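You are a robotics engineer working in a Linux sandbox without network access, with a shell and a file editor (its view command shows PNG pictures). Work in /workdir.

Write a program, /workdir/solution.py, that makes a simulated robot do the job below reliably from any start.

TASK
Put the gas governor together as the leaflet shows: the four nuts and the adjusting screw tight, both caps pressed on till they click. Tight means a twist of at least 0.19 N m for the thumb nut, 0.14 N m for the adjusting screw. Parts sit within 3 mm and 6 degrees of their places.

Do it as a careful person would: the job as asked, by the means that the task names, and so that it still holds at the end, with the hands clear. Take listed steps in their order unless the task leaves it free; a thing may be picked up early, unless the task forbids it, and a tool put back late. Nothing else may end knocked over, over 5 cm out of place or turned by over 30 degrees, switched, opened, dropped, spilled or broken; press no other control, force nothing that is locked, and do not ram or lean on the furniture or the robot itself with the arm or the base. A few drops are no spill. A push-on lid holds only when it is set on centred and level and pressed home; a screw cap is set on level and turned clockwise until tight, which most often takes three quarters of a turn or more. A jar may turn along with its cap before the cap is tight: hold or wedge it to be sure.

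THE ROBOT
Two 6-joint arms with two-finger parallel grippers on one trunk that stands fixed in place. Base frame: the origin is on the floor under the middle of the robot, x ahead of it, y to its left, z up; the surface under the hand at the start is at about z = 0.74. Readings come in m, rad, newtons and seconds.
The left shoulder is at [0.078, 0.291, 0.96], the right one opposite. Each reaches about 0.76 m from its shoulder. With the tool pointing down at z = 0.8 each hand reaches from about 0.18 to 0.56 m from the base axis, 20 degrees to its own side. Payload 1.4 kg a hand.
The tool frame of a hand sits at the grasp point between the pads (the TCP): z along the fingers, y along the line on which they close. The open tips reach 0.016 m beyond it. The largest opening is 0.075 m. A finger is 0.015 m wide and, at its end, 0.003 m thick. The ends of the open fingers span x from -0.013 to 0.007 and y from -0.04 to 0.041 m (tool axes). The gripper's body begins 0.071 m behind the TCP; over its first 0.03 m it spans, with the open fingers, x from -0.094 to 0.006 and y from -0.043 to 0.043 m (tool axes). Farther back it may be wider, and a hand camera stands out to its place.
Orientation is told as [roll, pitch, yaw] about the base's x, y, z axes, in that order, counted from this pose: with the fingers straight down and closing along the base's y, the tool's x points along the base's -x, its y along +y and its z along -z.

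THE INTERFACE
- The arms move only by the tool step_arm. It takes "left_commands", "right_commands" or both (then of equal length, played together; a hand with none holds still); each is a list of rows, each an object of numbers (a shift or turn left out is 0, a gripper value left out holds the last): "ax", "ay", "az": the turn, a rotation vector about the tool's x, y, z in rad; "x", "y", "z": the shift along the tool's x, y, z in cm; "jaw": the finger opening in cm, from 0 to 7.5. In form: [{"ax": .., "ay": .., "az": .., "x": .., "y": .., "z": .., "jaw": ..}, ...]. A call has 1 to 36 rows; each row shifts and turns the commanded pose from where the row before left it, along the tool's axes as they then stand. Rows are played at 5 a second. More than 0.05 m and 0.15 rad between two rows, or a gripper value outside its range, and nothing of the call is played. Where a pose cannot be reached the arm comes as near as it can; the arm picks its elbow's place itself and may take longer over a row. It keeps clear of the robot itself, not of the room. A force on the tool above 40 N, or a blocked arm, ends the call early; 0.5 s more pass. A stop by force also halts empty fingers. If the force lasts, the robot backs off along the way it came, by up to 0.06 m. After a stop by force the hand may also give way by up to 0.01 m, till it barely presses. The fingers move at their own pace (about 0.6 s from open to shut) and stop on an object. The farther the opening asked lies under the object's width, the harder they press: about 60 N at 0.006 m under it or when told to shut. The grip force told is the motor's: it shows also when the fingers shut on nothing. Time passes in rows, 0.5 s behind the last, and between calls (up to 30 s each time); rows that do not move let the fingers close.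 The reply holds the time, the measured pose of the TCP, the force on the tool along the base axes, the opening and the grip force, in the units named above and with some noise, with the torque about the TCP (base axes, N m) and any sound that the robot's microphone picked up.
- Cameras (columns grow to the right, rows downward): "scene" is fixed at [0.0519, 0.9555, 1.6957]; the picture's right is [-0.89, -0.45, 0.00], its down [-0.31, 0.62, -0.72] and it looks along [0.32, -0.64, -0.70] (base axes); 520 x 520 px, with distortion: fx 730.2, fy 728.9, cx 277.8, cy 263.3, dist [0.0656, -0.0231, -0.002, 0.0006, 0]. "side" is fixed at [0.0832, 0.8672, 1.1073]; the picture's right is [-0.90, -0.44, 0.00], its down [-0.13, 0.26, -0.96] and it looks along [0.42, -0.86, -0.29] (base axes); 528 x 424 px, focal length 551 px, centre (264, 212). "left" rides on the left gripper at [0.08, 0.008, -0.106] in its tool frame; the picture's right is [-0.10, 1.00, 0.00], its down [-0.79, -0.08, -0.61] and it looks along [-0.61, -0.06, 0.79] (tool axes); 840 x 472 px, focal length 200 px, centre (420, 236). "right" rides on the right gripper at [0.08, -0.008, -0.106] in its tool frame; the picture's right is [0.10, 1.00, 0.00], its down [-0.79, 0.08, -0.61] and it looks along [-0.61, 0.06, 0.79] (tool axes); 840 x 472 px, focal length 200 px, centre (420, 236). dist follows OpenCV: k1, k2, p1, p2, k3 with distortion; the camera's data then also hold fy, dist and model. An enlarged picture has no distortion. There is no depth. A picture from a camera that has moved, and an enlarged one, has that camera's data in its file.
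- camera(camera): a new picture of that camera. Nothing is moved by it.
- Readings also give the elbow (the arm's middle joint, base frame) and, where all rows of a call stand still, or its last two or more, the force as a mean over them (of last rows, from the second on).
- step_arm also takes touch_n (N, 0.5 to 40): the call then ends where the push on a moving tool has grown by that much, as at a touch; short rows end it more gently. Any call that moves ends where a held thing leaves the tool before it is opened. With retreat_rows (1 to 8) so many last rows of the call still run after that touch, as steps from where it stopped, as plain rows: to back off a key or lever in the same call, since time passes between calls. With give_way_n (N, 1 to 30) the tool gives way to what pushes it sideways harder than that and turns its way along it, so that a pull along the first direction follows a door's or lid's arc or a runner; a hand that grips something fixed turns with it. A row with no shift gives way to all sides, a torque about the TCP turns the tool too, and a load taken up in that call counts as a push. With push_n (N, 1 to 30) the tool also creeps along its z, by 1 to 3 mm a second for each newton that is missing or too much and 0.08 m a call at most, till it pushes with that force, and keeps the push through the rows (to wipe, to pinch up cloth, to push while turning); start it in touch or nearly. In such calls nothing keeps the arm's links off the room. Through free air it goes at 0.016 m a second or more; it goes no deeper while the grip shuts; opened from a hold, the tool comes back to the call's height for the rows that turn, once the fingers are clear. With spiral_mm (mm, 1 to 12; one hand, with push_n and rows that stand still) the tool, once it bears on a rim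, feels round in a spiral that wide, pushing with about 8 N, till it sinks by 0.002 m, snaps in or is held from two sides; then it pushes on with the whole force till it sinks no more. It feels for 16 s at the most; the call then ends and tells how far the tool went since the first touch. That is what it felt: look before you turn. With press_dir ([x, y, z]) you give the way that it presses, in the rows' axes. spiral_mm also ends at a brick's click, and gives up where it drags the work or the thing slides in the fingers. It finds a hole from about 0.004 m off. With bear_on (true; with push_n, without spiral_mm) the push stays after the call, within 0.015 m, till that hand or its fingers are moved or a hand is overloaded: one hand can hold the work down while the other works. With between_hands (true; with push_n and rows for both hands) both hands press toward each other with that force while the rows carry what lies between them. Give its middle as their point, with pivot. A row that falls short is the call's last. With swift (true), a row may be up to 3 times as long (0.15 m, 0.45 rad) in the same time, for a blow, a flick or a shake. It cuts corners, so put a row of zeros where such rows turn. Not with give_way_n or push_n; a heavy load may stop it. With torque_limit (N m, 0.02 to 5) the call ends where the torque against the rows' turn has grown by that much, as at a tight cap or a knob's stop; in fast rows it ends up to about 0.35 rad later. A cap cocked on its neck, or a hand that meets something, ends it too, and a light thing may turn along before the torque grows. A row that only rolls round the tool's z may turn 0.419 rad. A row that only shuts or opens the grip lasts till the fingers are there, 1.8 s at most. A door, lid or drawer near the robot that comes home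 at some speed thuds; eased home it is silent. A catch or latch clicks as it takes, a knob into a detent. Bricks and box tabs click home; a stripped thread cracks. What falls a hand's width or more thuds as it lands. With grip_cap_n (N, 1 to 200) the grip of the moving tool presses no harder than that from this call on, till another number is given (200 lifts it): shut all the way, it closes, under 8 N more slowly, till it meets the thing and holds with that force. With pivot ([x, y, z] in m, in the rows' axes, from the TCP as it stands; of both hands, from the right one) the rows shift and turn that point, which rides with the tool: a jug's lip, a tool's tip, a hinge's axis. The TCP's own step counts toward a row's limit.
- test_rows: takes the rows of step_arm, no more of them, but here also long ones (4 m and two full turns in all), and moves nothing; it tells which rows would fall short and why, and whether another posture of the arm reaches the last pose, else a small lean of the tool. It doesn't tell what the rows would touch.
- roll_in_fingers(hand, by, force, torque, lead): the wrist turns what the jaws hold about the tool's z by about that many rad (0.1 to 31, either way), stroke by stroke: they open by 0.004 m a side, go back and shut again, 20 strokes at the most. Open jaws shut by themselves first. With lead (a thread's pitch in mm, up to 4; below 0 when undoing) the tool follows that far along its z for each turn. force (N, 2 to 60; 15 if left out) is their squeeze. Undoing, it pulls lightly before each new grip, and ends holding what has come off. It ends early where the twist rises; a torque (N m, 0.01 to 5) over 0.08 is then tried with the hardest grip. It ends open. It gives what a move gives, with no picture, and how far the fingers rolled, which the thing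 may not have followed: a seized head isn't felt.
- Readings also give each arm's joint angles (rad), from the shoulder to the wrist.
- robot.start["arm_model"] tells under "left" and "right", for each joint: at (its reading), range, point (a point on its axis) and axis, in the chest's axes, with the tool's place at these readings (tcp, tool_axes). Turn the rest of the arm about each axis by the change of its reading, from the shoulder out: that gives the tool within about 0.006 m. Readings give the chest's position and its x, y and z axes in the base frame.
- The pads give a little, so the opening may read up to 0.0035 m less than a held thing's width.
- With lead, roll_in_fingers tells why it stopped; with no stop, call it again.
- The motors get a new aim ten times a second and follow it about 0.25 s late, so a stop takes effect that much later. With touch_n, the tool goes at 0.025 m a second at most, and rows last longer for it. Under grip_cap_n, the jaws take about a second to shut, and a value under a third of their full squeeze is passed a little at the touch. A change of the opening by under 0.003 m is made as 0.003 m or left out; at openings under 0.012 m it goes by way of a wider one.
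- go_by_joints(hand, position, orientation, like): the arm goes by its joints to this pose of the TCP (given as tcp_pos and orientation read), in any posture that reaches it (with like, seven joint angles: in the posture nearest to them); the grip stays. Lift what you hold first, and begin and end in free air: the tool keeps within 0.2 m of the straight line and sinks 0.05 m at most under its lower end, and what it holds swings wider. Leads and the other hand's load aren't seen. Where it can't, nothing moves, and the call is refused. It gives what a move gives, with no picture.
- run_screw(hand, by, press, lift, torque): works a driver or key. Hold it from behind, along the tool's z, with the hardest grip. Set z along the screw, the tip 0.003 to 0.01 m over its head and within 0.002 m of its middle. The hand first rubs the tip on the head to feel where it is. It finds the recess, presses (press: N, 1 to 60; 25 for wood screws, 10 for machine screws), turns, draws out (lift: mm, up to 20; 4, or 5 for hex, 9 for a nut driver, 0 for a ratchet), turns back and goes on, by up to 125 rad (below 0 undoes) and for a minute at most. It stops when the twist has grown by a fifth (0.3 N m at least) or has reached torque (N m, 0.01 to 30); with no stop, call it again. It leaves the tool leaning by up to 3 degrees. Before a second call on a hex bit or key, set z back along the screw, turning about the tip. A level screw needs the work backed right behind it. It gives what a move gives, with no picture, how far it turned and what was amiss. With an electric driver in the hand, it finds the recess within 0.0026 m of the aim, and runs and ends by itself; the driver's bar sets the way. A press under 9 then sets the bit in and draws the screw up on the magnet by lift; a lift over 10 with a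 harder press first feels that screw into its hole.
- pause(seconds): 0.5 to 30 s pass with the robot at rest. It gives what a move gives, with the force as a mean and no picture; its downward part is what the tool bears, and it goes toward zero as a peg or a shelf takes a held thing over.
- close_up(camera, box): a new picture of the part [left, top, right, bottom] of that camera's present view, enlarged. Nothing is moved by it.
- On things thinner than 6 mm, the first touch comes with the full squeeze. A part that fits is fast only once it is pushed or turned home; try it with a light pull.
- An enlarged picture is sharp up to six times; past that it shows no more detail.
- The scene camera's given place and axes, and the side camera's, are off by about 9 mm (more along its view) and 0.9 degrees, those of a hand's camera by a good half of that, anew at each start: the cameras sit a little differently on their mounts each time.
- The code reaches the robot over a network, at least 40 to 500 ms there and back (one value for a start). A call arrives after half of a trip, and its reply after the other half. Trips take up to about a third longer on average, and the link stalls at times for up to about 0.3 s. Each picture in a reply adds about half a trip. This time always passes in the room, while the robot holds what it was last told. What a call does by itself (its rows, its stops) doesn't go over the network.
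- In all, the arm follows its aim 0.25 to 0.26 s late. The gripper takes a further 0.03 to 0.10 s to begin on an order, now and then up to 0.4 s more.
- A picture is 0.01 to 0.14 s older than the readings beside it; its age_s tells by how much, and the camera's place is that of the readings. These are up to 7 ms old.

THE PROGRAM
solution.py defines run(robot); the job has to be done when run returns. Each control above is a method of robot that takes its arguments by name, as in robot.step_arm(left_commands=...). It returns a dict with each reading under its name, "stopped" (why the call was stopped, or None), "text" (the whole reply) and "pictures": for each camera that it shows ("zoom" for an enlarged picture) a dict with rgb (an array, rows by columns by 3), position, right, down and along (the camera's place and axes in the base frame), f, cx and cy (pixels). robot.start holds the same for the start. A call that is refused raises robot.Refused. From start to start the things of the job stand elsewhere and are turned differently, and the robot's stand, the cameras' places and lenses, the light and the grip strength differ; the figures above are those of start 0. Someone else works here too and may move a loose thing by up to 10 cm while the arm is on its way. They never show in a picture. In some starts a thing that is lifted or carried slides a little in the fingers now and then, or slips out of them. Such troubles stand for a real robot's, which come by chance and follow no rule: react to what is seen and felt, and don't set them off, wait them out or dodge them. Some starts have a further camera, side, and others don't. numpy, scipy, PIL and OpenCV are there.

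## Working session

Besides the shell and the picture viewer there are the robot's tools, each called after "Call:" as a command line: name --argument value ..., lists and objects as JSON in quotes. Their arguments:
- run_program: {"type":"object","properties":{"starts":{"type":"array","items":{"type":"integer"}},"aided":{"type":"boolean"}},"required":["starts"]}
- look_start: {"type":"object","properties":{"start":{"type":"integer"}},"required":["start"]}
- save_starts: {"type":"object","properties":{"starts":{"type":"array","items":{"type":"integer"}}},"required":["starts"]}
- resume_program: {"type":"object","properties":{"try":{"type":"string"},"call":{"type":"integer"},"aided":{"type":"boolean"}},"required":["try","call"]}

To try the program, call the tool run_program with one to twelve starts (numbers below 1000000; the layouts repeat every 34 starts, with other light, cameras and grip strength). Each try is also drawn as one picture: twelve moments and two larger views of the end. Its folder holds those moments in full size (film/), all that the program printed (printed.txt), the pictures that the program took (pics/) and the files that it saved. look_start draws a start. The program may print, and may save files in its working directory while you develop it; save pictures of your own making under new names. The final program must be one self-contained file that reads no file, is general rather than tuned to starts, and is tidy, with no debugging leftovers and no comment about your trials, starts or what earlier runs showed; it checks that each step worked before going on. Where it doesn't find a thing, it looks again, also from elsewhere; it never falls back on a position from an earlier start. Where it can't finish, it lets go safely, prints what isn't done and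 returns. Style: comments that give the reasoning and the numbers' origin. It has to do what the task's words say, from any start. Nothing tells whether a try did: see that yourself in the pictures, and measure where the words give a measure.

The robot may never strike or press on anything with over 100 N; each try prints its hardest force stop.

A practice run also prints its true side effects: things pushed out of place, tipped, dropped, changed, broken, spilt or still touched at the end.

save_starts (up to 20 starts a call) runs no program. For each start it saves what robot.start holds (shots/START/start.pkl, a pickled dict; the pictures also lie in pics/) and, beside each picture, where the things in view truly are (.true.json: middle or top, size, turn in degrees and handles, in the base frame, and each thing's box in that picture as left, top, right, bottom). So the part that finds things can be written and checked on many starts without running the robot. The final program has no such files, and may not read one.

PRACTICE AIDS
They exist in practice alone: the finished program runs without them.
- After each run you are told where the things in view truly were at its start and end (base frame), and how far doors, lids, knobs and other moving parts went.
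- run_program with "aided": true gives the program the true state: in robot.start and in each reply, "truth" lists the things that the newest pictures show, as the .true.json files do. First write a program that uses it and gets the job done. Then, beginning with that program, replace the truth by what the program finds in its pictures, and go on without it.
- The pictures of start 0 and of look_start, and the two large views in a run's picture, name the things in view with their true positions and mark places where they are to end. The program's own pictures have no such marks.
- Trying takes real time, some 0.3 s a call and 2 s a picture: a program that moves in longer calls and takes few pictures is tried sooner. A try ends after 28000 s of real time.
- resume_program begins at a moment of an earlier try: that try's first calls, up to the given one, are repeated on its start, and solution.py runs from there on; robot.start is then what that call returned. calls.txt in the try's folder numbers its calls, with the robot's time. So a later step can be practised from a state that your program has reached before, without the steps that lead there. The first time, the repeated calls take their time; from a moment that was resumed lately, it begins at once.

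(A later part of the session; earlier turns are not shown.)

```bash
cd /workdir; cat src/00* 2>/dev/null; cat src/30_fitting.py src/40_arm.py
```

```text
# ---------------------------------------------------------------- fitting shapes to pictures

def camera_of(picture):
    return Pose(1000 * np.array(picture['position']), orthonormal([picture[k] for k in ('right', 'down', 'along')]).T)


class View:
    """A picture, with the camera's frame (x right, y down, z ahead) as well as it is known."""

    def __init__(self, picture, camera, blockers=()):
        self.rgb, self.camera, self.blockers = picture['rgb'], camera, list(blockers)
        self.f = picture['f']
        self.centre = np.array([picture['cx'], picture['cy']]) - 0.5
        self.size = np.array(self.rgb.shape[1::-1])
        self._smooth = None

    @property
    def smooth(self):
        """Lightly smoothed, with dark tones lifted, so that black parts show against black fingers."""
        if self._smooth is None:
            blurred = cv2.GaussianBlur(self.rgb.astype(np.float32), (0, 0), 0.9)
            self._smooth = 255 * ((blurred + 8) / 263) ** np.float32(0.7)
        return self._smooth

    @property
    def tones(self):
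        """Per pixel, as logarithms that exposure leaves alone: green excess, red over blue, and brightness."""
        r, g, b = np.log(cv2.GaussianBlur(self.rgb.astype(np.float32), (0, 0), 0.7) + 6).transpose(2, 0, 1)
        return np.dstack([g - (r + b) / 2, (r - b) / 2, (r + g + b) / 3])

    def project(self, points):
        seen = self.camera.inv() @ points
        return seen[..., :2] / np.maximum(seen[..., 2:], 1.0) * self.f + self.centre

    def covered(self, *clouds):
        """The pixels that the convex hulls of these sets of points cover."""
        mask = np.zeros(self.rgb.shape[:2], np.uint8)
        for points in clouds:
            cv2.fillConvexPoly(mask, cv2.convexHull(np.round(self.project(points)).astype(np.int32)), 1)
        return mask > 0

    def blot(self, solid, pose):
        """Paints over a solid with the colours round it, so that its edges cannot pass for another's."""
        mask = ndimage.binary_dilation(self.covered(pose @ solid.blocks()[0]), iterations=4)
        self.rgb = self.rgb[tuple(ndimage.distance_transform_edt(mask, return_distances=False, return_indices=True))]

    def within(self, pixels, border=3):
        return np.all((pixels > border) & (pixels < self.size - 1 - border), -1)

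    def scale(self, point):
        """Pixels per mm at a point."""
        return self.f / max((self.camera.inv() @ point)[2], 1.0)

    def unhidden(self, points, solids):
        """Walks along each line of sight where it passes a solid, to see if that is in the way."""
        rays = self.camera.t - points
        length = np.linalg.norm(rays, axis=1)[:, None]
        rays = rays / length
        clear = ~behind_beam(self.camera.t, points)
        for solid, pose in solids:
            centre = pose @ [0, 0, solid.height / 2]
            size = solid.size
            passing = ((centre - points) * rays).sum(1)[:, None]
            near = clear & (np.linalg.norm(points + passing * rays - centre, axis=1) < size)
            steps = np.c_[np.tile(np.arange(0.7, 8, 0.6), (near.sum(), 1)),
                          np.clip(passing[near] + np.arange(-size, size, 1.6), 0.7, length[near])]
            path = points[near, None] + rays[near, None] * steps[..., None]
            clear[near] = ~solid.contains(pose.inv() @ path).any(1)
        return clear

    def visible_edges(self, shape, pose, others=()):
        points, directions = shape.outline(pose.inv() @ self.camera.t)
        solids = ([(shape, pose)] if shape.solids else []) + list(others) + self.blockers
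        keep = self.unhidden(pose @ points, solids)
        return points[keep], directions[keep]

    def edge_pixels(self, pose, points, directions):
        """The pixels of edge points, and the edges' normals there."""
        pixels = self.project(pose @ points)
        along = unit(self.project(pose @ (points + 0.05 * directions)) - pixels)
        return pixels, along[:, ::-1] * [1, -1]

    def crossings(self, pixels, normals, reach):
        """Where the colour steps along each normal (px), and how surely each step is an edge (0 to 1)."""
        s = np.arange(-reach - 1, reach + 1.01, 0.5)
        line = pixels[:, None] + normals[:, None] * s[:, None]
        profile = 0
        for aside in (-2, -1, 0, 1, 2):
            spots = (line + aside * (normals[:, ::-1] * [1, -1])[:, None]).astype(np.float32)
            profile = profile + cv2.remap(self.smooth, spots[..., 0], spots[..., 1], cv2.INTER_CUBIC,
                                          borderMode=cv2.BORDER_REPLICATE) / 5
        slope = np.linalg.norm(profile[:, 2:] - profile[:, :-2], axis=2)
        before, here, after = slope[:, :-2], slope[:, 1:-1], slope[:, 2:]
        offsets = s[2:-2] + 0.25 * np.clip((before - after) / np.minimum(before - 2 * here + after, -1e-6), -1, 1)
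        # The mat's grain gives slopes of up to 4 grey levels a pixel, real edges 8 and more.
        return offsets, np.where((here >= before) & (here >= after), here ** 2 / (here ** 2 + 6.0 ** 2), 0)


class Fit:
    def __init__(self, pose, support, shown):
        self.pose = pose
        self.support = support  # how much of the outline that should show was found, 0 to 1
        self.shown = shown  # number of edge points that should show

    @property
    def merit(self):
        """For comparing different outlines: a short one is easily found in a part of a longer one."""
        return self.support * self.shown ** 0.25 * (self.shown > 35)


def edge_field(view, centre, half, shrink):
    """Edge directions round a pixel as doubled-angle vectors, so that a dot product compares them."""
    n = int(half / shrink)
    to_picture = np.array([[shrink, 0, centre[0] - n * shrink], [0, shrink, centre[1] - n * shrink]], float)
    source = view.smooth if shrink < 1.3 else cv2.GaussianBlur(view.smooth, (0, 0), 0.45 * shrink)
    patch = cv2.warpAffine(source, to_picture, (2 * n + 1, 2 * n + 1), borderMode=cv2.BORDER_REPLICATE,
                           flags=cv2.INTER_LINEAR | cv2.WARP_INVERSE_MAP)
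    gx, gy = cv2.Sobel(patch, -1, 1, 0) / 8, cv2.Sobel(patch, -1, 0, 1) / 8
    energy = (gx * gx + gy * gy).sum(2) + (7.0 + 1.5 * shrink) ** 2
    field = np.dstack([(gx * gx - gy * gy).sum(2) / energy, (2 * gx * gy).sum(2) / energy])
    return cv2.GaussianBlur(field.astype(np.float32), (0, 0), 0.7), n


def search(view, shape, pose, reach, others=(), yaws=(0.0,), ranges=(1.0,), keep=1):
    """Slides the outline over the picture, by up to `reach` mm, turned by `yaws` and moved along the
    line of sight by the factors `ranges`. Returns the best few poses."""
    middle = pose @ [0, 0, shape.height / 2]
    scale, centre = view.scale(middle), view.project(middle)
    shrink = max(1.0, scale * max(shape.radius, reach / 2, 18) / 45)
    slide = int(reach * scale / shrink) + 1
    field, n = edge_field(view, centre, 1.9 * shape.size * scale / min(ranges) + (slide + 2) * shrink, shrink)
    planes = np.ascontiguousarray(field.transpose(2, 0, 1))
    windows = np.lib.stride_tricks.sliding_window_view(planes, (2 * slide + 1,) * 2, (1, 2))
    found = []
    for yaw in yaws:
        turned = Pose(middle, about_z(yaw)) @ pose.moved(-middle)
        points, directions = view.visible_edges(shape, turned, others)
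        stride = len(points) // 160 + 1
        for factor in ranges if len(points) > 10 else ():
            trial = turned.moved((middle - view.camera.t) * (factor - 1))
            pixels, normals = view.edge_pixels(trial, points[::stride], directions[::stride])
            cells = np.clip(np.round((pixels - centre) / shrink).astype(int) + n - slide, 0, 2 * (n - slide))
            score = np.zeros((2 * slide + 1,) * 2, np.float32)
            for (u, v), (a, b) in zip(cells, normals):
                score += windows[0, v, u] * np.float32(a * a - b * b) + windows[1, v, u] * np.float32(2 * a * b)
            v, u = np.unravel_index(score.argmax(), score.shape)
            shift = view.camera.R @ np.array([u - slide, v - slide, 0]) * shrink * factor / scale
            found.append((score[v, u] / len(cells), trial.moved(shift)))
    return [pose for _, pose in sorted(found, key=lambda item: -item[0])[:keep]]


def refine(view, shape, pose, sigmas, others=(), prior=None, reach=2.0):
    """Pulls the outline onto the picture's edges within `reach` mm. `sigmas` tell how far the pose may
    be from `prior`: shifts and turns along its own axes, about the shape's middle."""
    middle = Pose([0, 0, shape.height / 2])
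    prior = (prior or pose) @ middle
    stiffness = np.diag(1 / np.square(sigmas))
    scale = view.scale(pose @ middle.t)
    fine = max(0.6, 0.12 * scale)  # px: the meshes' facets stray about 0.1 mm from true circles
    start = max(reach * scale, 3.0)
    for span, widths in ((start, [start / 2, start / 3, start / 5]), (4 * fine, [2 * fine, 1.4 * fine, fine, fine])):
        points, directions = view.visible_edges(shape, pose, others)
        pixels, normals = view.edge_pixels(pose, points, directions)
        keep = view.within(pixels)
        if keep.sum() < 12:
            return Fit(pose, 0.0, 0)
        points, pixels, normals = points[keep], pixels[keep], normals[keep]
        offsets, sureness = view.crossings(pixels, normals, span)
        rows = np.arange(len(points))
        for width in np.maximum(widths, fine):
            def across(p):
                return ((view.project(p @ points) - pixels) * normals).sum(1)

            def nudged(d):
                return pose @ middle @ Pose(d[:3], rotation(d[3:])) @ middle.inv()
            now = across(pose)
            misses = offsets - now[:, None]
            pull = sureness * np.exp(-0.5 * (misses / width) ** 2)
            best = pull.argmax(1)
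            miss, pull = misses[rows, best], pull[rows, best]
            # Neighbouring points err alike, hence a doubt of 1.5 widths for each of them.
            weight = pull / (1.5 * width) ** 2
            slopes = np.array([(across(nudged(d)) - now) / 1e-4 for d in 1e-4 * np.eye(6)]).T
            astray = (pose @ middle).inv() @ prior
            information = slopes.T @ (slopes * weight[:, None]) + stiffness
            step = np.linalg.solve(information, slopes.T @ (weight * miss)
                                   + stiffness @ np.r_[astray.t, rotvec(astray.R)])
            pose = nudged(step)
    return Fit(pose, float(pull.mean()), len(points))


def locate(view, shape, pose, reach, sigmas, others=(), yaws=(0.0,), ranges=(1.0,), keep=2, level=False):
    """The best fit of a shape that is expected near `pose`, and at about that height if `level`."""
    fits = [Fit(pose, 0.0, 0)]
    for start in search(view, shape, pose, reach, others, yaws, ranges, keep):
        sight = start.t - view.camera.t
        prior = start.moved(sight * (pose.t[2] - start.t[2]) / sight[2]) if level else start
        fits.append(refine(view, shape, start, sigmas, others, prior, max(1.2, shape.radius / 25)))
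    return max(fits, key=lambda fit: fit.support)


# ---------------------------------------------------------------- the arms
# Link lengths and joint ranges are those of robot.start['arm_model']. The angles used here are the
# same for both arms: bearing, shoulder, elbow, wrist pitch, wrist yaw and roll.

SHOULDER = (20.0, 960.0)  # out from the arm's upright axis, and height
UPPER_ARM, FOREARM, FOREARM_RISE, WRIST = 264.0, 252.2, 0.2402, 74.0
HAND = np.array([44.0, 0.0, 166.3])  # from the wrist's centre to the TCP, in the tool frame
LOWEST = np.array([-1.6, -1.536, FOREARM_RISE + 0.3, -1.536, -1.536, -2.059])
HIGHEST = np.array([1.6, 2.059, 3.054, 1.536, 1.536, 2.059])
BEND = 0.55  # with the elbow straighter than this, a mm of reach takes so much angle that the arm hunts
USUAL = np.array([0.0, 0.5, 1.6, 1.0, 0.0, 0.0])


def forward(angles, base):
    bearing, shoulder, elbow, pitch, yaw, roll = angles
    slope, hang = shoulder + elbow - math.pi / 2 - FOREARM_RISE, shoulder + elbow + pitch - math.pi
    out = SHOULDER[0] + UPPER_ARM * math.sin(shoulder) + FOREARM * math.cos(slope) - WRIST * math.sin(hang)
    z = SHOULDER[1] + UPPER_ARM * math.cos(shoulder) - FOREARM * math.sin(slope) - WRIST * math.cos(hang)
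    axes = about_z(bearing) @ rotation([0, hang, 0]) @ rotation([yaw, 0, 0]) @ pointing_down(roll)
    return Pose(axes @ HAND + [base[0] + out * math.cos(bearing), base[1] + out * math.sin(bearing), z], axes)


def inverse(pose, base):
    """The angles for a pose. Beyond reach the elbow comes out overstretched, below its range."""
    x, y, z = pose.t - pose.R @ HAND - [*base, 0]
    bearing = math.atan2(y, x)
    axes = about_z(-bearing) @ pose.R
    hang = math.atan2(-axes[0, 2], -axes[2, 2])
    out, up = math.hypot(x, y) + WRIST * math.sin(hang) - SHOULDER[0], z + WRIST * math.cos(hang) - SHOULDER[1]
    cosine = (out ** 2 + up ** 2 - UPPER_ARM ** 2 - FOREARM ** 2) / (2 * UPPER_ARM * FOREARM)
    bend = math.acos(max(cosine, -1)) if cosine < 1 else 1 - cosine
    shoulder = math.atan2(out, up) - math.atan2(FOREARM * math.sin(bend), UPPER_ARM + FOREARM * math.cos(bend))
    elbow = bend + FOREARM_RISE
    return np.array([bearing, shoulder, elbow, hang + math.pi - shoulder - elbow,
                     math.asin(np.clip(axes[1, 2], -1, 1)), math.atan2(-axes[1, 0], axes[1, 1])])


class Link:
    """The robot and its latest reply."""

    def __init__(self, robot):
        self.robot, self.reply, self.rested = robot, robot.start, True
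        self.heard = ''  # the sounds since this was last cleared

    def call(self, control, **arguments):
        try:
            self.reply = getattr(self.robot, control)(**arguments)
        except self.robot.Refused as refusal:
            raise Trouble(f'a move was refused ({refusal})') from refusal
        self.rested = control == 'pause'
        self.heard += ''.join(line for line in self.reply['text'].splitlines() if line.startswith('heard'))
        return self.reply

    def rest(self):
        """Pictures are a little older than the readings, so the two agree only once the arms are still."""
        if not self.rested:
            self.call('pause', seconds=0.5)


class Arm:
    """One arm. `read` is the tool's frame by the motors, `pose` the same with what the camera has
    taught about their error. All moves are given in the corrected terms."""

    # The error has an offset and a gain for each joint, a shift, and a turn of the camera about the
    # TCP. These are their likely sizes: the task tells of 2 to 6 degrees, most of it in the wrist.
    DOUBT = np.r_[0.012, 0.015, 0.015, 0.05, 0.04, 0.07, [0.012] * 6, [12.0] * 3, [0.007] * 3]

    def __init__(self, link, name):
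        self.link, self.name = link, name
        self.side = 1 if name == 'left' else -1
        self.base = BASES[name]
        picture = link.robot.start['pictures'][name]
        self.mount = self.read.inv() @ camera_of(picture)
        self.lens = {key: picture[key] for key in ('f', 'cx', 'cy')}
        self.error = np.zeros(len(self.DOUBT))
        self.grasp = None  # how the fingers hold a thing, if they do

    # readings

    def reading(self, key):
        return np.array(self.link.reply[f'{self.name}_{key}'])

    @property
    def read(self):
        roll, pitch, yaw = self.reading('orientation')
        turn = about_z(yaw) @ rotation([0, pitch, 0]) @ rotation([roll, 0, 0])
        return Pose(1000 * self.reading('tcp_pos'), turn @ pointing_down(0))

    @property
    def opening(self):
        return 1000 * float(self.reading('opening'))

    @property
    def pose(self):
        return self.corrected(self.read, self.error)

    @property
    def held(self):
        return self.grasp and self.grasp.thing

    # kinematics

    def corrected(self, read, error):
        angles = inverse(read, self.base)
        true = forward(angles + error[:6] + error[6:12] * (angles - USUAL), self.base)
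        return (true @ forward(angles, self.base).inv() @ read).moved(error[12:15])

    def camera(self, read, error):
        return self.corrected(read, error) @ Pose(R=rotation(error[15:])) @ self.mount

    def angles(self, pose):
        """What the motors read when the tool truly has this pose."""
        true = inverse(pose.moved(-self.error[12:15]), self.base)
        return USUAL + (true - USUAL - self.error[:6]) / (1 + self.error[6:12])

    def as_read(self, pose):
        return forward(self.angles(pose), self.base)

    def margin(self, pose):
        """How far (rad) the joints stay from their limits; negative if the pose is out of reach."""
        angles = self.angles(pose)
        return min((angles - LOWEST).min(), (HIGHEST - angles).min())

    def bend(self, pose):
        return self.angles(pose)[2] - FOREARM_RISE

    def bearing(self, point):
        return math.atan2(point[1] - self.base[1], point[0] - self.base[0])

    def distance(self, point):
        return math.hypot(point[0] - self.base[0], point[1] - self.base[1])

    def drawn_in(self, pose):
        """The pose, brought as much nearer to the arm's base as it takes to reach it."""
        inward = 4 * unit([*(self.base - pose.t[:2]), 0])
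        while self.distance(pose.t) > 280:
            angles = self.angles(pose)
            if angles[2] > LOWEST[2] + 0.04 and angles[3] < HIGHEST[3] - 0.035:
                break
            pose = pose.moved(inward)
        return pose

    # moves

    def play(self, steps, opening=None, origin=None, **options):
        """Runs through readings in turn, a row for each; a number among them is an opening for the jaws.
        Rows add to the last command, so starting from the present reading makes up for any lag. Where
        the hand is held fast that would build up force, and the last command is given as `origin`."""
        rows, last = [], origin or self.read
        for step in steps:
            if isinstance(step, Pose):
                change, last = last.inv() @ step, step
                rows.append(dict(zip(('x', 'y', 'z', 'ax', 'ay', 'az'),
                                     map(float, [*change.t / 10, *rotvec(change.R)]))))
            else:
                rows.append({'jaw': float(step) / 10})
        if opening is not None:
            rows[0]['jaw'] = float(np.clip(opening, 0, 75)) / 10
        for first in range(0, len(rows), 36):
            reply = self.link.call('step_arm', **{f'{self.name}_commands': rows[first:first + 36]}, **options)
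            if reply['stopped']:
                break
        return reply

    def between(self, start, end, stride):
        """Poses on the straight line to `end`, at most `stride` mm apart. The tool turns as it would if
        the joints went evenly, which takes the roll the way round that its range allows."""
        first, shift = inverse(start, self.base), end.t - start.t
        change = inverse(end, self.base) - first
        # The three pitch joints turn the tool by their sum; a row may turn 0.15 rad.
        turn = abs(change[0]) + math.hypot(change[1:4].sum(), change[4]) + abs(change[5])
        n = max(1, math.ceil(max(np.linalg.norm(shift), max(turn, abs(change[2])) * 30 / 0.14) / stride))
        return [Pose(start.t + shift * k / n, forward(first + change * k / n, self.base).R) for k in range(1, n + 1)]

    def line(self, pose, stride=30.0, **options):
        return self.play(self.between(self.read, self.as_read(pose), stride), **options)

    def settle(self, pose, within=0.5, **options):
        """The soft joints stop short by some mm, so the rest of the way is asked for again."""
        for _ in range(4):
            reply = self.line(pose, **options)
            miss = self.pose.inv() @ pose
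            if reply['stopped'] or np.linalg.norm(miss.t) < within and np.linalg.norm(rotvec(miss.R)) < within / 60:
                break
        return reply

    def jaws(self, opening, **options):
        return self.play([opening], **options)

    # pictures

    def look(self, point=None, span=None):
        """A picture from the hand's camera: all of it, or enlarged to show `span` mm round a point."""
        self.link.rest()
        camera = self.camera(self.read, self.error)
        if point is None:
            picture = self.link.robot.camera(camera=self.name)['pictures'][self.name]
        else:
            seen = camera.inv() @ point
            depth = max(seen[2], 30.0)
            middle = np.array([self.lens['cx'], self.lens['cy']])
            zoom = np.clip(middle[1] * depth / (self.lens['f'] * span), 1.1, 6.0)
            half = np.floor(middle / zoom)
            centre = np.round(np.clip(seen[:2] / depth * self.lens['f'] + middle, half, 2 * middle - half))
            box = [int(v) for v in (*(centre - half), *(centre + half))]
            picture = self.link.robot.close_up(camera=self.name, box=box)['pictures']['zoom']
        load = [(self.held.shape, self.pose @ self.grasp.grip)] if self.grasp else []
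        return View(picture, camera, [(Gripper(self.opening), self.pose)] + load)

    def aimed(self, place, target, twist=0.0):
        """The tool's pose with its camera at `place` and a free view of `target`. The fingers begin 31
        degrees off the tool's z, so the tool leans until the target is at most 22 degrees off it."""
        sight = unit(target - place)
        bearing = self.bearing(place)
        axes = pointing_down(bearing + np.clip(wrap(math.atan2(sight[1], sight[0]) + twist - bearing), -1.7, 1.7))
        axes = rotation(unit(np.cross(-UP, sight)) * max(0.0, math.acos(-sight[2]) - 0.38)) @ axes
        return Pose(place - axes @ self.mount.t, axes)

    def calibrate_mount(self):
        """The camera sits some 5 mm off its given place. The outline of the fingers tells where."""
        for opening in (50, 65, 35):
            self.jaws(opening)
            view = self.look(self.pose @ [0, 0, -5], 45)
            view.blockers = []
            fit = locate(view, Gripper(self.opening).outline(), self.pose, 16, [6, 6, 6, 0.01, 0.002, 0.01],
                         ranges=np.arange(0.91, 1.1, 0.015), keep=3)
            if fit.support > 0.6:
                self.mount = fit.pose.inv() @ view.camera
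                return
        raise Trouble(f'the {self.name} camera does not show its fingers')

    def calibrate(self, sightings, landmark, fixed):
        """Fits the error to sightings (reading, pose in the camera's frame) of a thing that stands level
        on the bench. Its place is fitted too unless it is `fixed`, and is returned."""
        def place(x):
            return landmark if fixed else standing(landmark.t[:2] + 100 * x[-3:-1], landmark.yaw + x[-1])

        def misses(x):
            # Whatever the joints' errors, the task puts the fingertips only some mm from their reading.
            usual = forward(USUAL, self.base)
            rows = [np.r_[x[:12], (self.corrected(usual, x[:-3] * self.DOUBT).t - usual.t) / 6, x[15:]]]
            for read, seen in sightings:
                miss = self.camera(read, x[:-3] * self.DOUBT).inv() @ place(x) @ seen.inv()
                rows.append(np.r_[miss.t / 0.9, rotvec(miss.R) / 0.003])  # the play of the joints
            return np.concatenate(rows)
        x = least_squares(misses, np.r_[self.error / self.DOUBT, 0, 0, 0], method='lm', ftol=1e-3).x
        self.error = x[:-3] * self.DOUBT
        return place(x), abs(misses(x)[len(x):]).reshape(-1, 6).max(1)
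```

```bash
cd /workdir; cat src/50_bench.py
```

```text
# ---------------------------------------------------------------- what stands on the bench

# The leans (degrees) at which a part that has fallen may come to rest, other than upright. The ring
# and the spring are alike at both ends; the wide parts do not topple.
TOPPLED = {'filter ring': [90], 'valve spindle': [105], 'spring': [90], 'spring button': [90, 180],
           'thumb nut': [90, 180], 'adjusting screw': [98, 180], 'dust cap': [90, 180], 'test point cap': [90, 180]}


def allowance(pose):
    """A part loses a fifth of its outline in its own shadow when it lies on its side, and a tenth upside down."""
    return 1 + 0.25 * math.sin(pose.lean) + 0.1 * (pose.lean > 2.5)


class Thing:
    def __init__(self, name, pose=None):
        self.name, self.shape, self.pose = name, SHAPES[name], pose
        self.leans = np.radians([0] + TOPPLED.get(name, []))
        self.steady = True  # there is no reason to think that it has toppled

    @property
    def toppled(self):
        return self.pose.lean > 1.0

    def settled(self, pose):
        """How it comes to rest on the bench from a pose."""
        lean = min(self.leans, key=lambda lean: abs(lean - pose.lean))
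        if not lean:
            return standing(pose.t, pose.yaw)
        return standing(pose @ [0, 0, self.shape.height / 2], pose.azimuth) @ self.shape.leaning(lean)

    def adopt(self, seen):
        """Takes a measured pose, and returns how far it was off. Any lean that this adds is the camera's.
        It is taken out about the upper part, where the hand works."""
        before, upper = self.pose, Pose([0, 0, 0.75 * self.shape.height])
        turn = about_z(rotvec(seen.R @ before.R.T)[2])
        self.pose = Pose(seen @ upper.t, turn @ before.R) @ upper.inv()
        self.steady = not self.toppled
        return np.linalg.norm(self.pose.t - before.t)

    @property
    def posts(self):
        posts = np.array(self.shape.posts, float)
        tops = self.pose @ posts[:, [0, 1, 3]] + np.outer(posts[:, 2], UP) * math.sin(self.pose.lean)
        return np.insert(tops, 2, posts[:, 2], 1)


def clearance(points, things):
    """The least room that points have beside or above things; negative where they are in one."""
    if not things:
        return 1000.0
    posts = np.vstack([thing.posts for thing in things])
    low, high = points.min(0), points.max(0)
    posts = posts[np.all(abs(posts[:, :2] - (low + high)[:2] / 2) < (high - low)[:2] / 2 + posts[:, 2:3] + 40, 1)]
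    points = points[points[:, 2] < posts[:, 3].max(initial=0) + 40]
    beside = np.hypot(points[:, :1] - posts[:, 0], points[:, 1:2] - posts[:, 1]) - posts[:, 2]
    return np.maximum(beside, points[:, 2:] - posts[:, 3]).min(initial=40.0)


def mat_tone(tones):
    """The mat's tone in a picture: it is the only green thing, with a green excess of 0.13 to 0.25."""
    green = (tones[..., 0] > 0.07) & (tones[..., 0] < 0.45) & (abs(tones[..., 1] + 0.03) < 0.25)
    return np.median(tones[green], 0) if green.any() else np.array([0.18, 0.0, 4.7])


def is_mat(tones, mat):
    """Grey things lack all of the mat's green excess, so the line is drawn half way. Shadows keep it."""
    off = tones - mat
    return (np.hypot(off[..., 0], 0.6 * off[..., 1]) < 0.45 * mat[0]) & (off[..., 2] > -1.0) & (off[..., 2] < 0.5)


def mat_round(view, shape, pose):
    """The share of mat in a band from 5 to 9 mm round a thing's outline."""
    outside = ~view.covered(pose @ shape.blocks()[0])
    distance = cv2.distanceTransform(outside.astype(np.uint8), cv2.DIST_L2, 3) / view.scale(pose.t)
    band, tones = abs(distance - 7) < 2, view.tones
    return (is_mat(tones, mat_tone(tones)) & band).sum() / max(band.sum(), 1)


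class Plan:
    """The bench from above. Seen from several sides, only a thing's own footprint never shows mat."""

    CELL = 2.0
    POINTS = np.moveaxis(np.mgrid[41:900:CELL, -759:760:CELL, TABLE:TABLE + 1], 0, -1)[:, :, 0]

    def __init__(self, views):
        seen, bare = np.zeros((2, *self.POINTS.shape[:2]))
        for view in views:
            pixels = view.project(self.POINTS).astype(np.float32)
            hand = view.covered(*[pose @ block for solid, pose in view.blockers for block in solid.blocks()])
            hand = cv2.dilate(hand.astype(np.uint8), np.ones((7, 7), np.uint8))
            offset = self.POINTS - view.camera.t
            steep = -offset[..., 2] / np.linalg.norm(offset, axis=2)
            shown = (view.within(pixels, 1) & (offset @ view.camera.R[:, 2] > 50) & (steep > 0.45)
                     & (cv2.remap(hand, pixels, None, cv2.INTER_NEAREST) == 0))
            shown[shown] = ~behind_beam(view.camera.t, self.POINTS[shown], 2.0)
            tones = cv2.remap(view.tones, pixels, None, cv2.INTER_LINEAR)
            weight = shown * steep ** 5  # an error in the camera's angle tells most in a flat view
            seen += weight
            bare += weight * is_mat(tones, mat_tone(tones[shown]))
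        labels, _ = ndimage.label(bare > 0.4 * seen)
        mat = labels == np.bincount(labels.ravel(), labels.ravel() > 0).argmax()
        self.covered = self.opened(~mat, 3)

    @classmethod
    def depth(cls, mask):
        """How far each cell lies inside the mask."""
        return cls.CELL * cv2.distanceTransform(mask.astype(np.uint8), cv2.DIST_L2, cv2.DIST_MASK_PRECISE)

    @classmethod
    def opened(cls, mask, radius):
        """What a disc can sweep inside the mask."""
        return mask & (cls.depth(cls.depth(mask) <= radius) <= radius + cls.CELL)

    @classmethod
    def cells(cls, points):
        index = np.round((np.asarray(points)[..., :2] - cls.POINTS[0, 0, :2]) / cls.CELL).astype(int)
        return tuple(np.moveaxis(np.clip(index, 0, np.array(cls.POINTS.shape[:2]) - 1), -1, 0))

    @classmethod
    def under(cls, things, margin):
        mask = np.zeros(cls.POINTS.shape[:2], np.uint8)
        for x, y, radius, _ in (post for thing in things for post in thing.posts):
            cv2.circle(mask, tuple(int(i) for i in cls.cells([x, y]))[::-1], round((radius + margin) / cls.CELL), 1, -1)
        return mask > 0

    def islands(self, known, radius, least):
        """Middles of the covered patches, other than `known` things, that are too narrow for a disc of
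        this radius, measure `least` mm2 or more, and have mat round most of their rim."""
        left = self.opened(self.covered & ~self.under(known, 7), 3)
        labels, _ = ndimage.label(self.opened(left & ~self.opened(left, radius), 3))
        found = []
        for label, box in enumerate(ndimage.find_objects(labels), 1):
            box = tuple(slice(max(0, side.start - 4), side.stop + 4) for side in box)
            patch = labels[box] == label
            rim = ndimage.binary_dilation(patch, iterations=3) & ~ndimage.binary_dilation(patch)
            if patch.sum() * self.CELL ** 2 >= least and self.covered[box][rim].mean() < 0.35:
                found.append(self.POINTS[box][patch].mean(0))
        return found


class Bench:
    """The things that stand on the bench, and the room round them. One that has to be looked for has no pose."""

    def __init__(self):
        self.things = [Thing(name) for name in SHAPES for _ in range(4 if name == 'thumb nut' else 1)]
        self.body = self.things[0]  # mounted parts are added to its shape
        self.on_mat = self.unblocked = np.full(Plan.POINTS.shape[:2], -np.inf)
        # Cells that are known to bear no furniture, which stays put. The beam is allowed for by itself.
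        self.free = np.all(abs(Plan.POINTS[..., :2]) < BEAM[1, :2] + 15, -1)

    def chart(self, plan, radius):
        """Notes how far each cell is from the mat's bounds, and from the unknown things on it that are
        wider than a disc of this radius: leaflet, bins, strays."""
        known = plan.under(self.others(), 7)
        labels, _ = ndimage.label(plan.covered & ~plan.opened(plan.covered & ~known, 25))
        mat = ~plan.covered | known | np.isin(labels, np.setdiff1d(labels[known], 0))

        def hull(cells):
            corners = cv2.convexHull(np.array(cells, np.int32)[:, ::-1].copy())
            return cv2.fillConvexPoly(np.zeros(mat.shape, np.uint8), corners, 1) > 0
        # Between the bench's edge and the robot there is only air, and so there is for 80 mm past its ends.
        cells, aside = np.argwhere(mat), np.array([0, 80 / plan.CELL])
        bases = np.transpose(plan.cells(list(BASES.values())))
        self.free |= mat | hull(np.vstack([cells + aside, cells - aside, bases])) & ~hull(cells)
        blocked = plan.opened(~self.free, radius)
        self.on_mat, self.unblocked = plan.depth(mat), plan.depth(~blocked) - plan.depth(blocked)

    def room(self, points):
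        """The least room to the furniture. The bins are 120 mm high; the leaflet is higher but leans back."""
        return (self.unblocked[Plan.cells(points)] + 0.45 * np.maximum(points[:, 2] - TABLE - 130, 0)).min()

    def vacated(self, plan):
        """Things at whose places the plan shows bare mat; far from the camera, it may be 10 mm off."""
        return [thing for thing in self.others() if plan.covered[plan.under([thing], 10)].mean() < 0.05]

    def others(self, *things):
        return [thing for thing in self.things if thing.pose and thing not in things]

    def missing(self):
        return [thing for thing in self.things if not thing.pose]

    def ceiling(self):
        """A height that clears all things by 16 mm."""
        return 16 + max((thing.pose.t[2] if thing.pose else TABLE) + thing.shape.height for thing in self.things)
```

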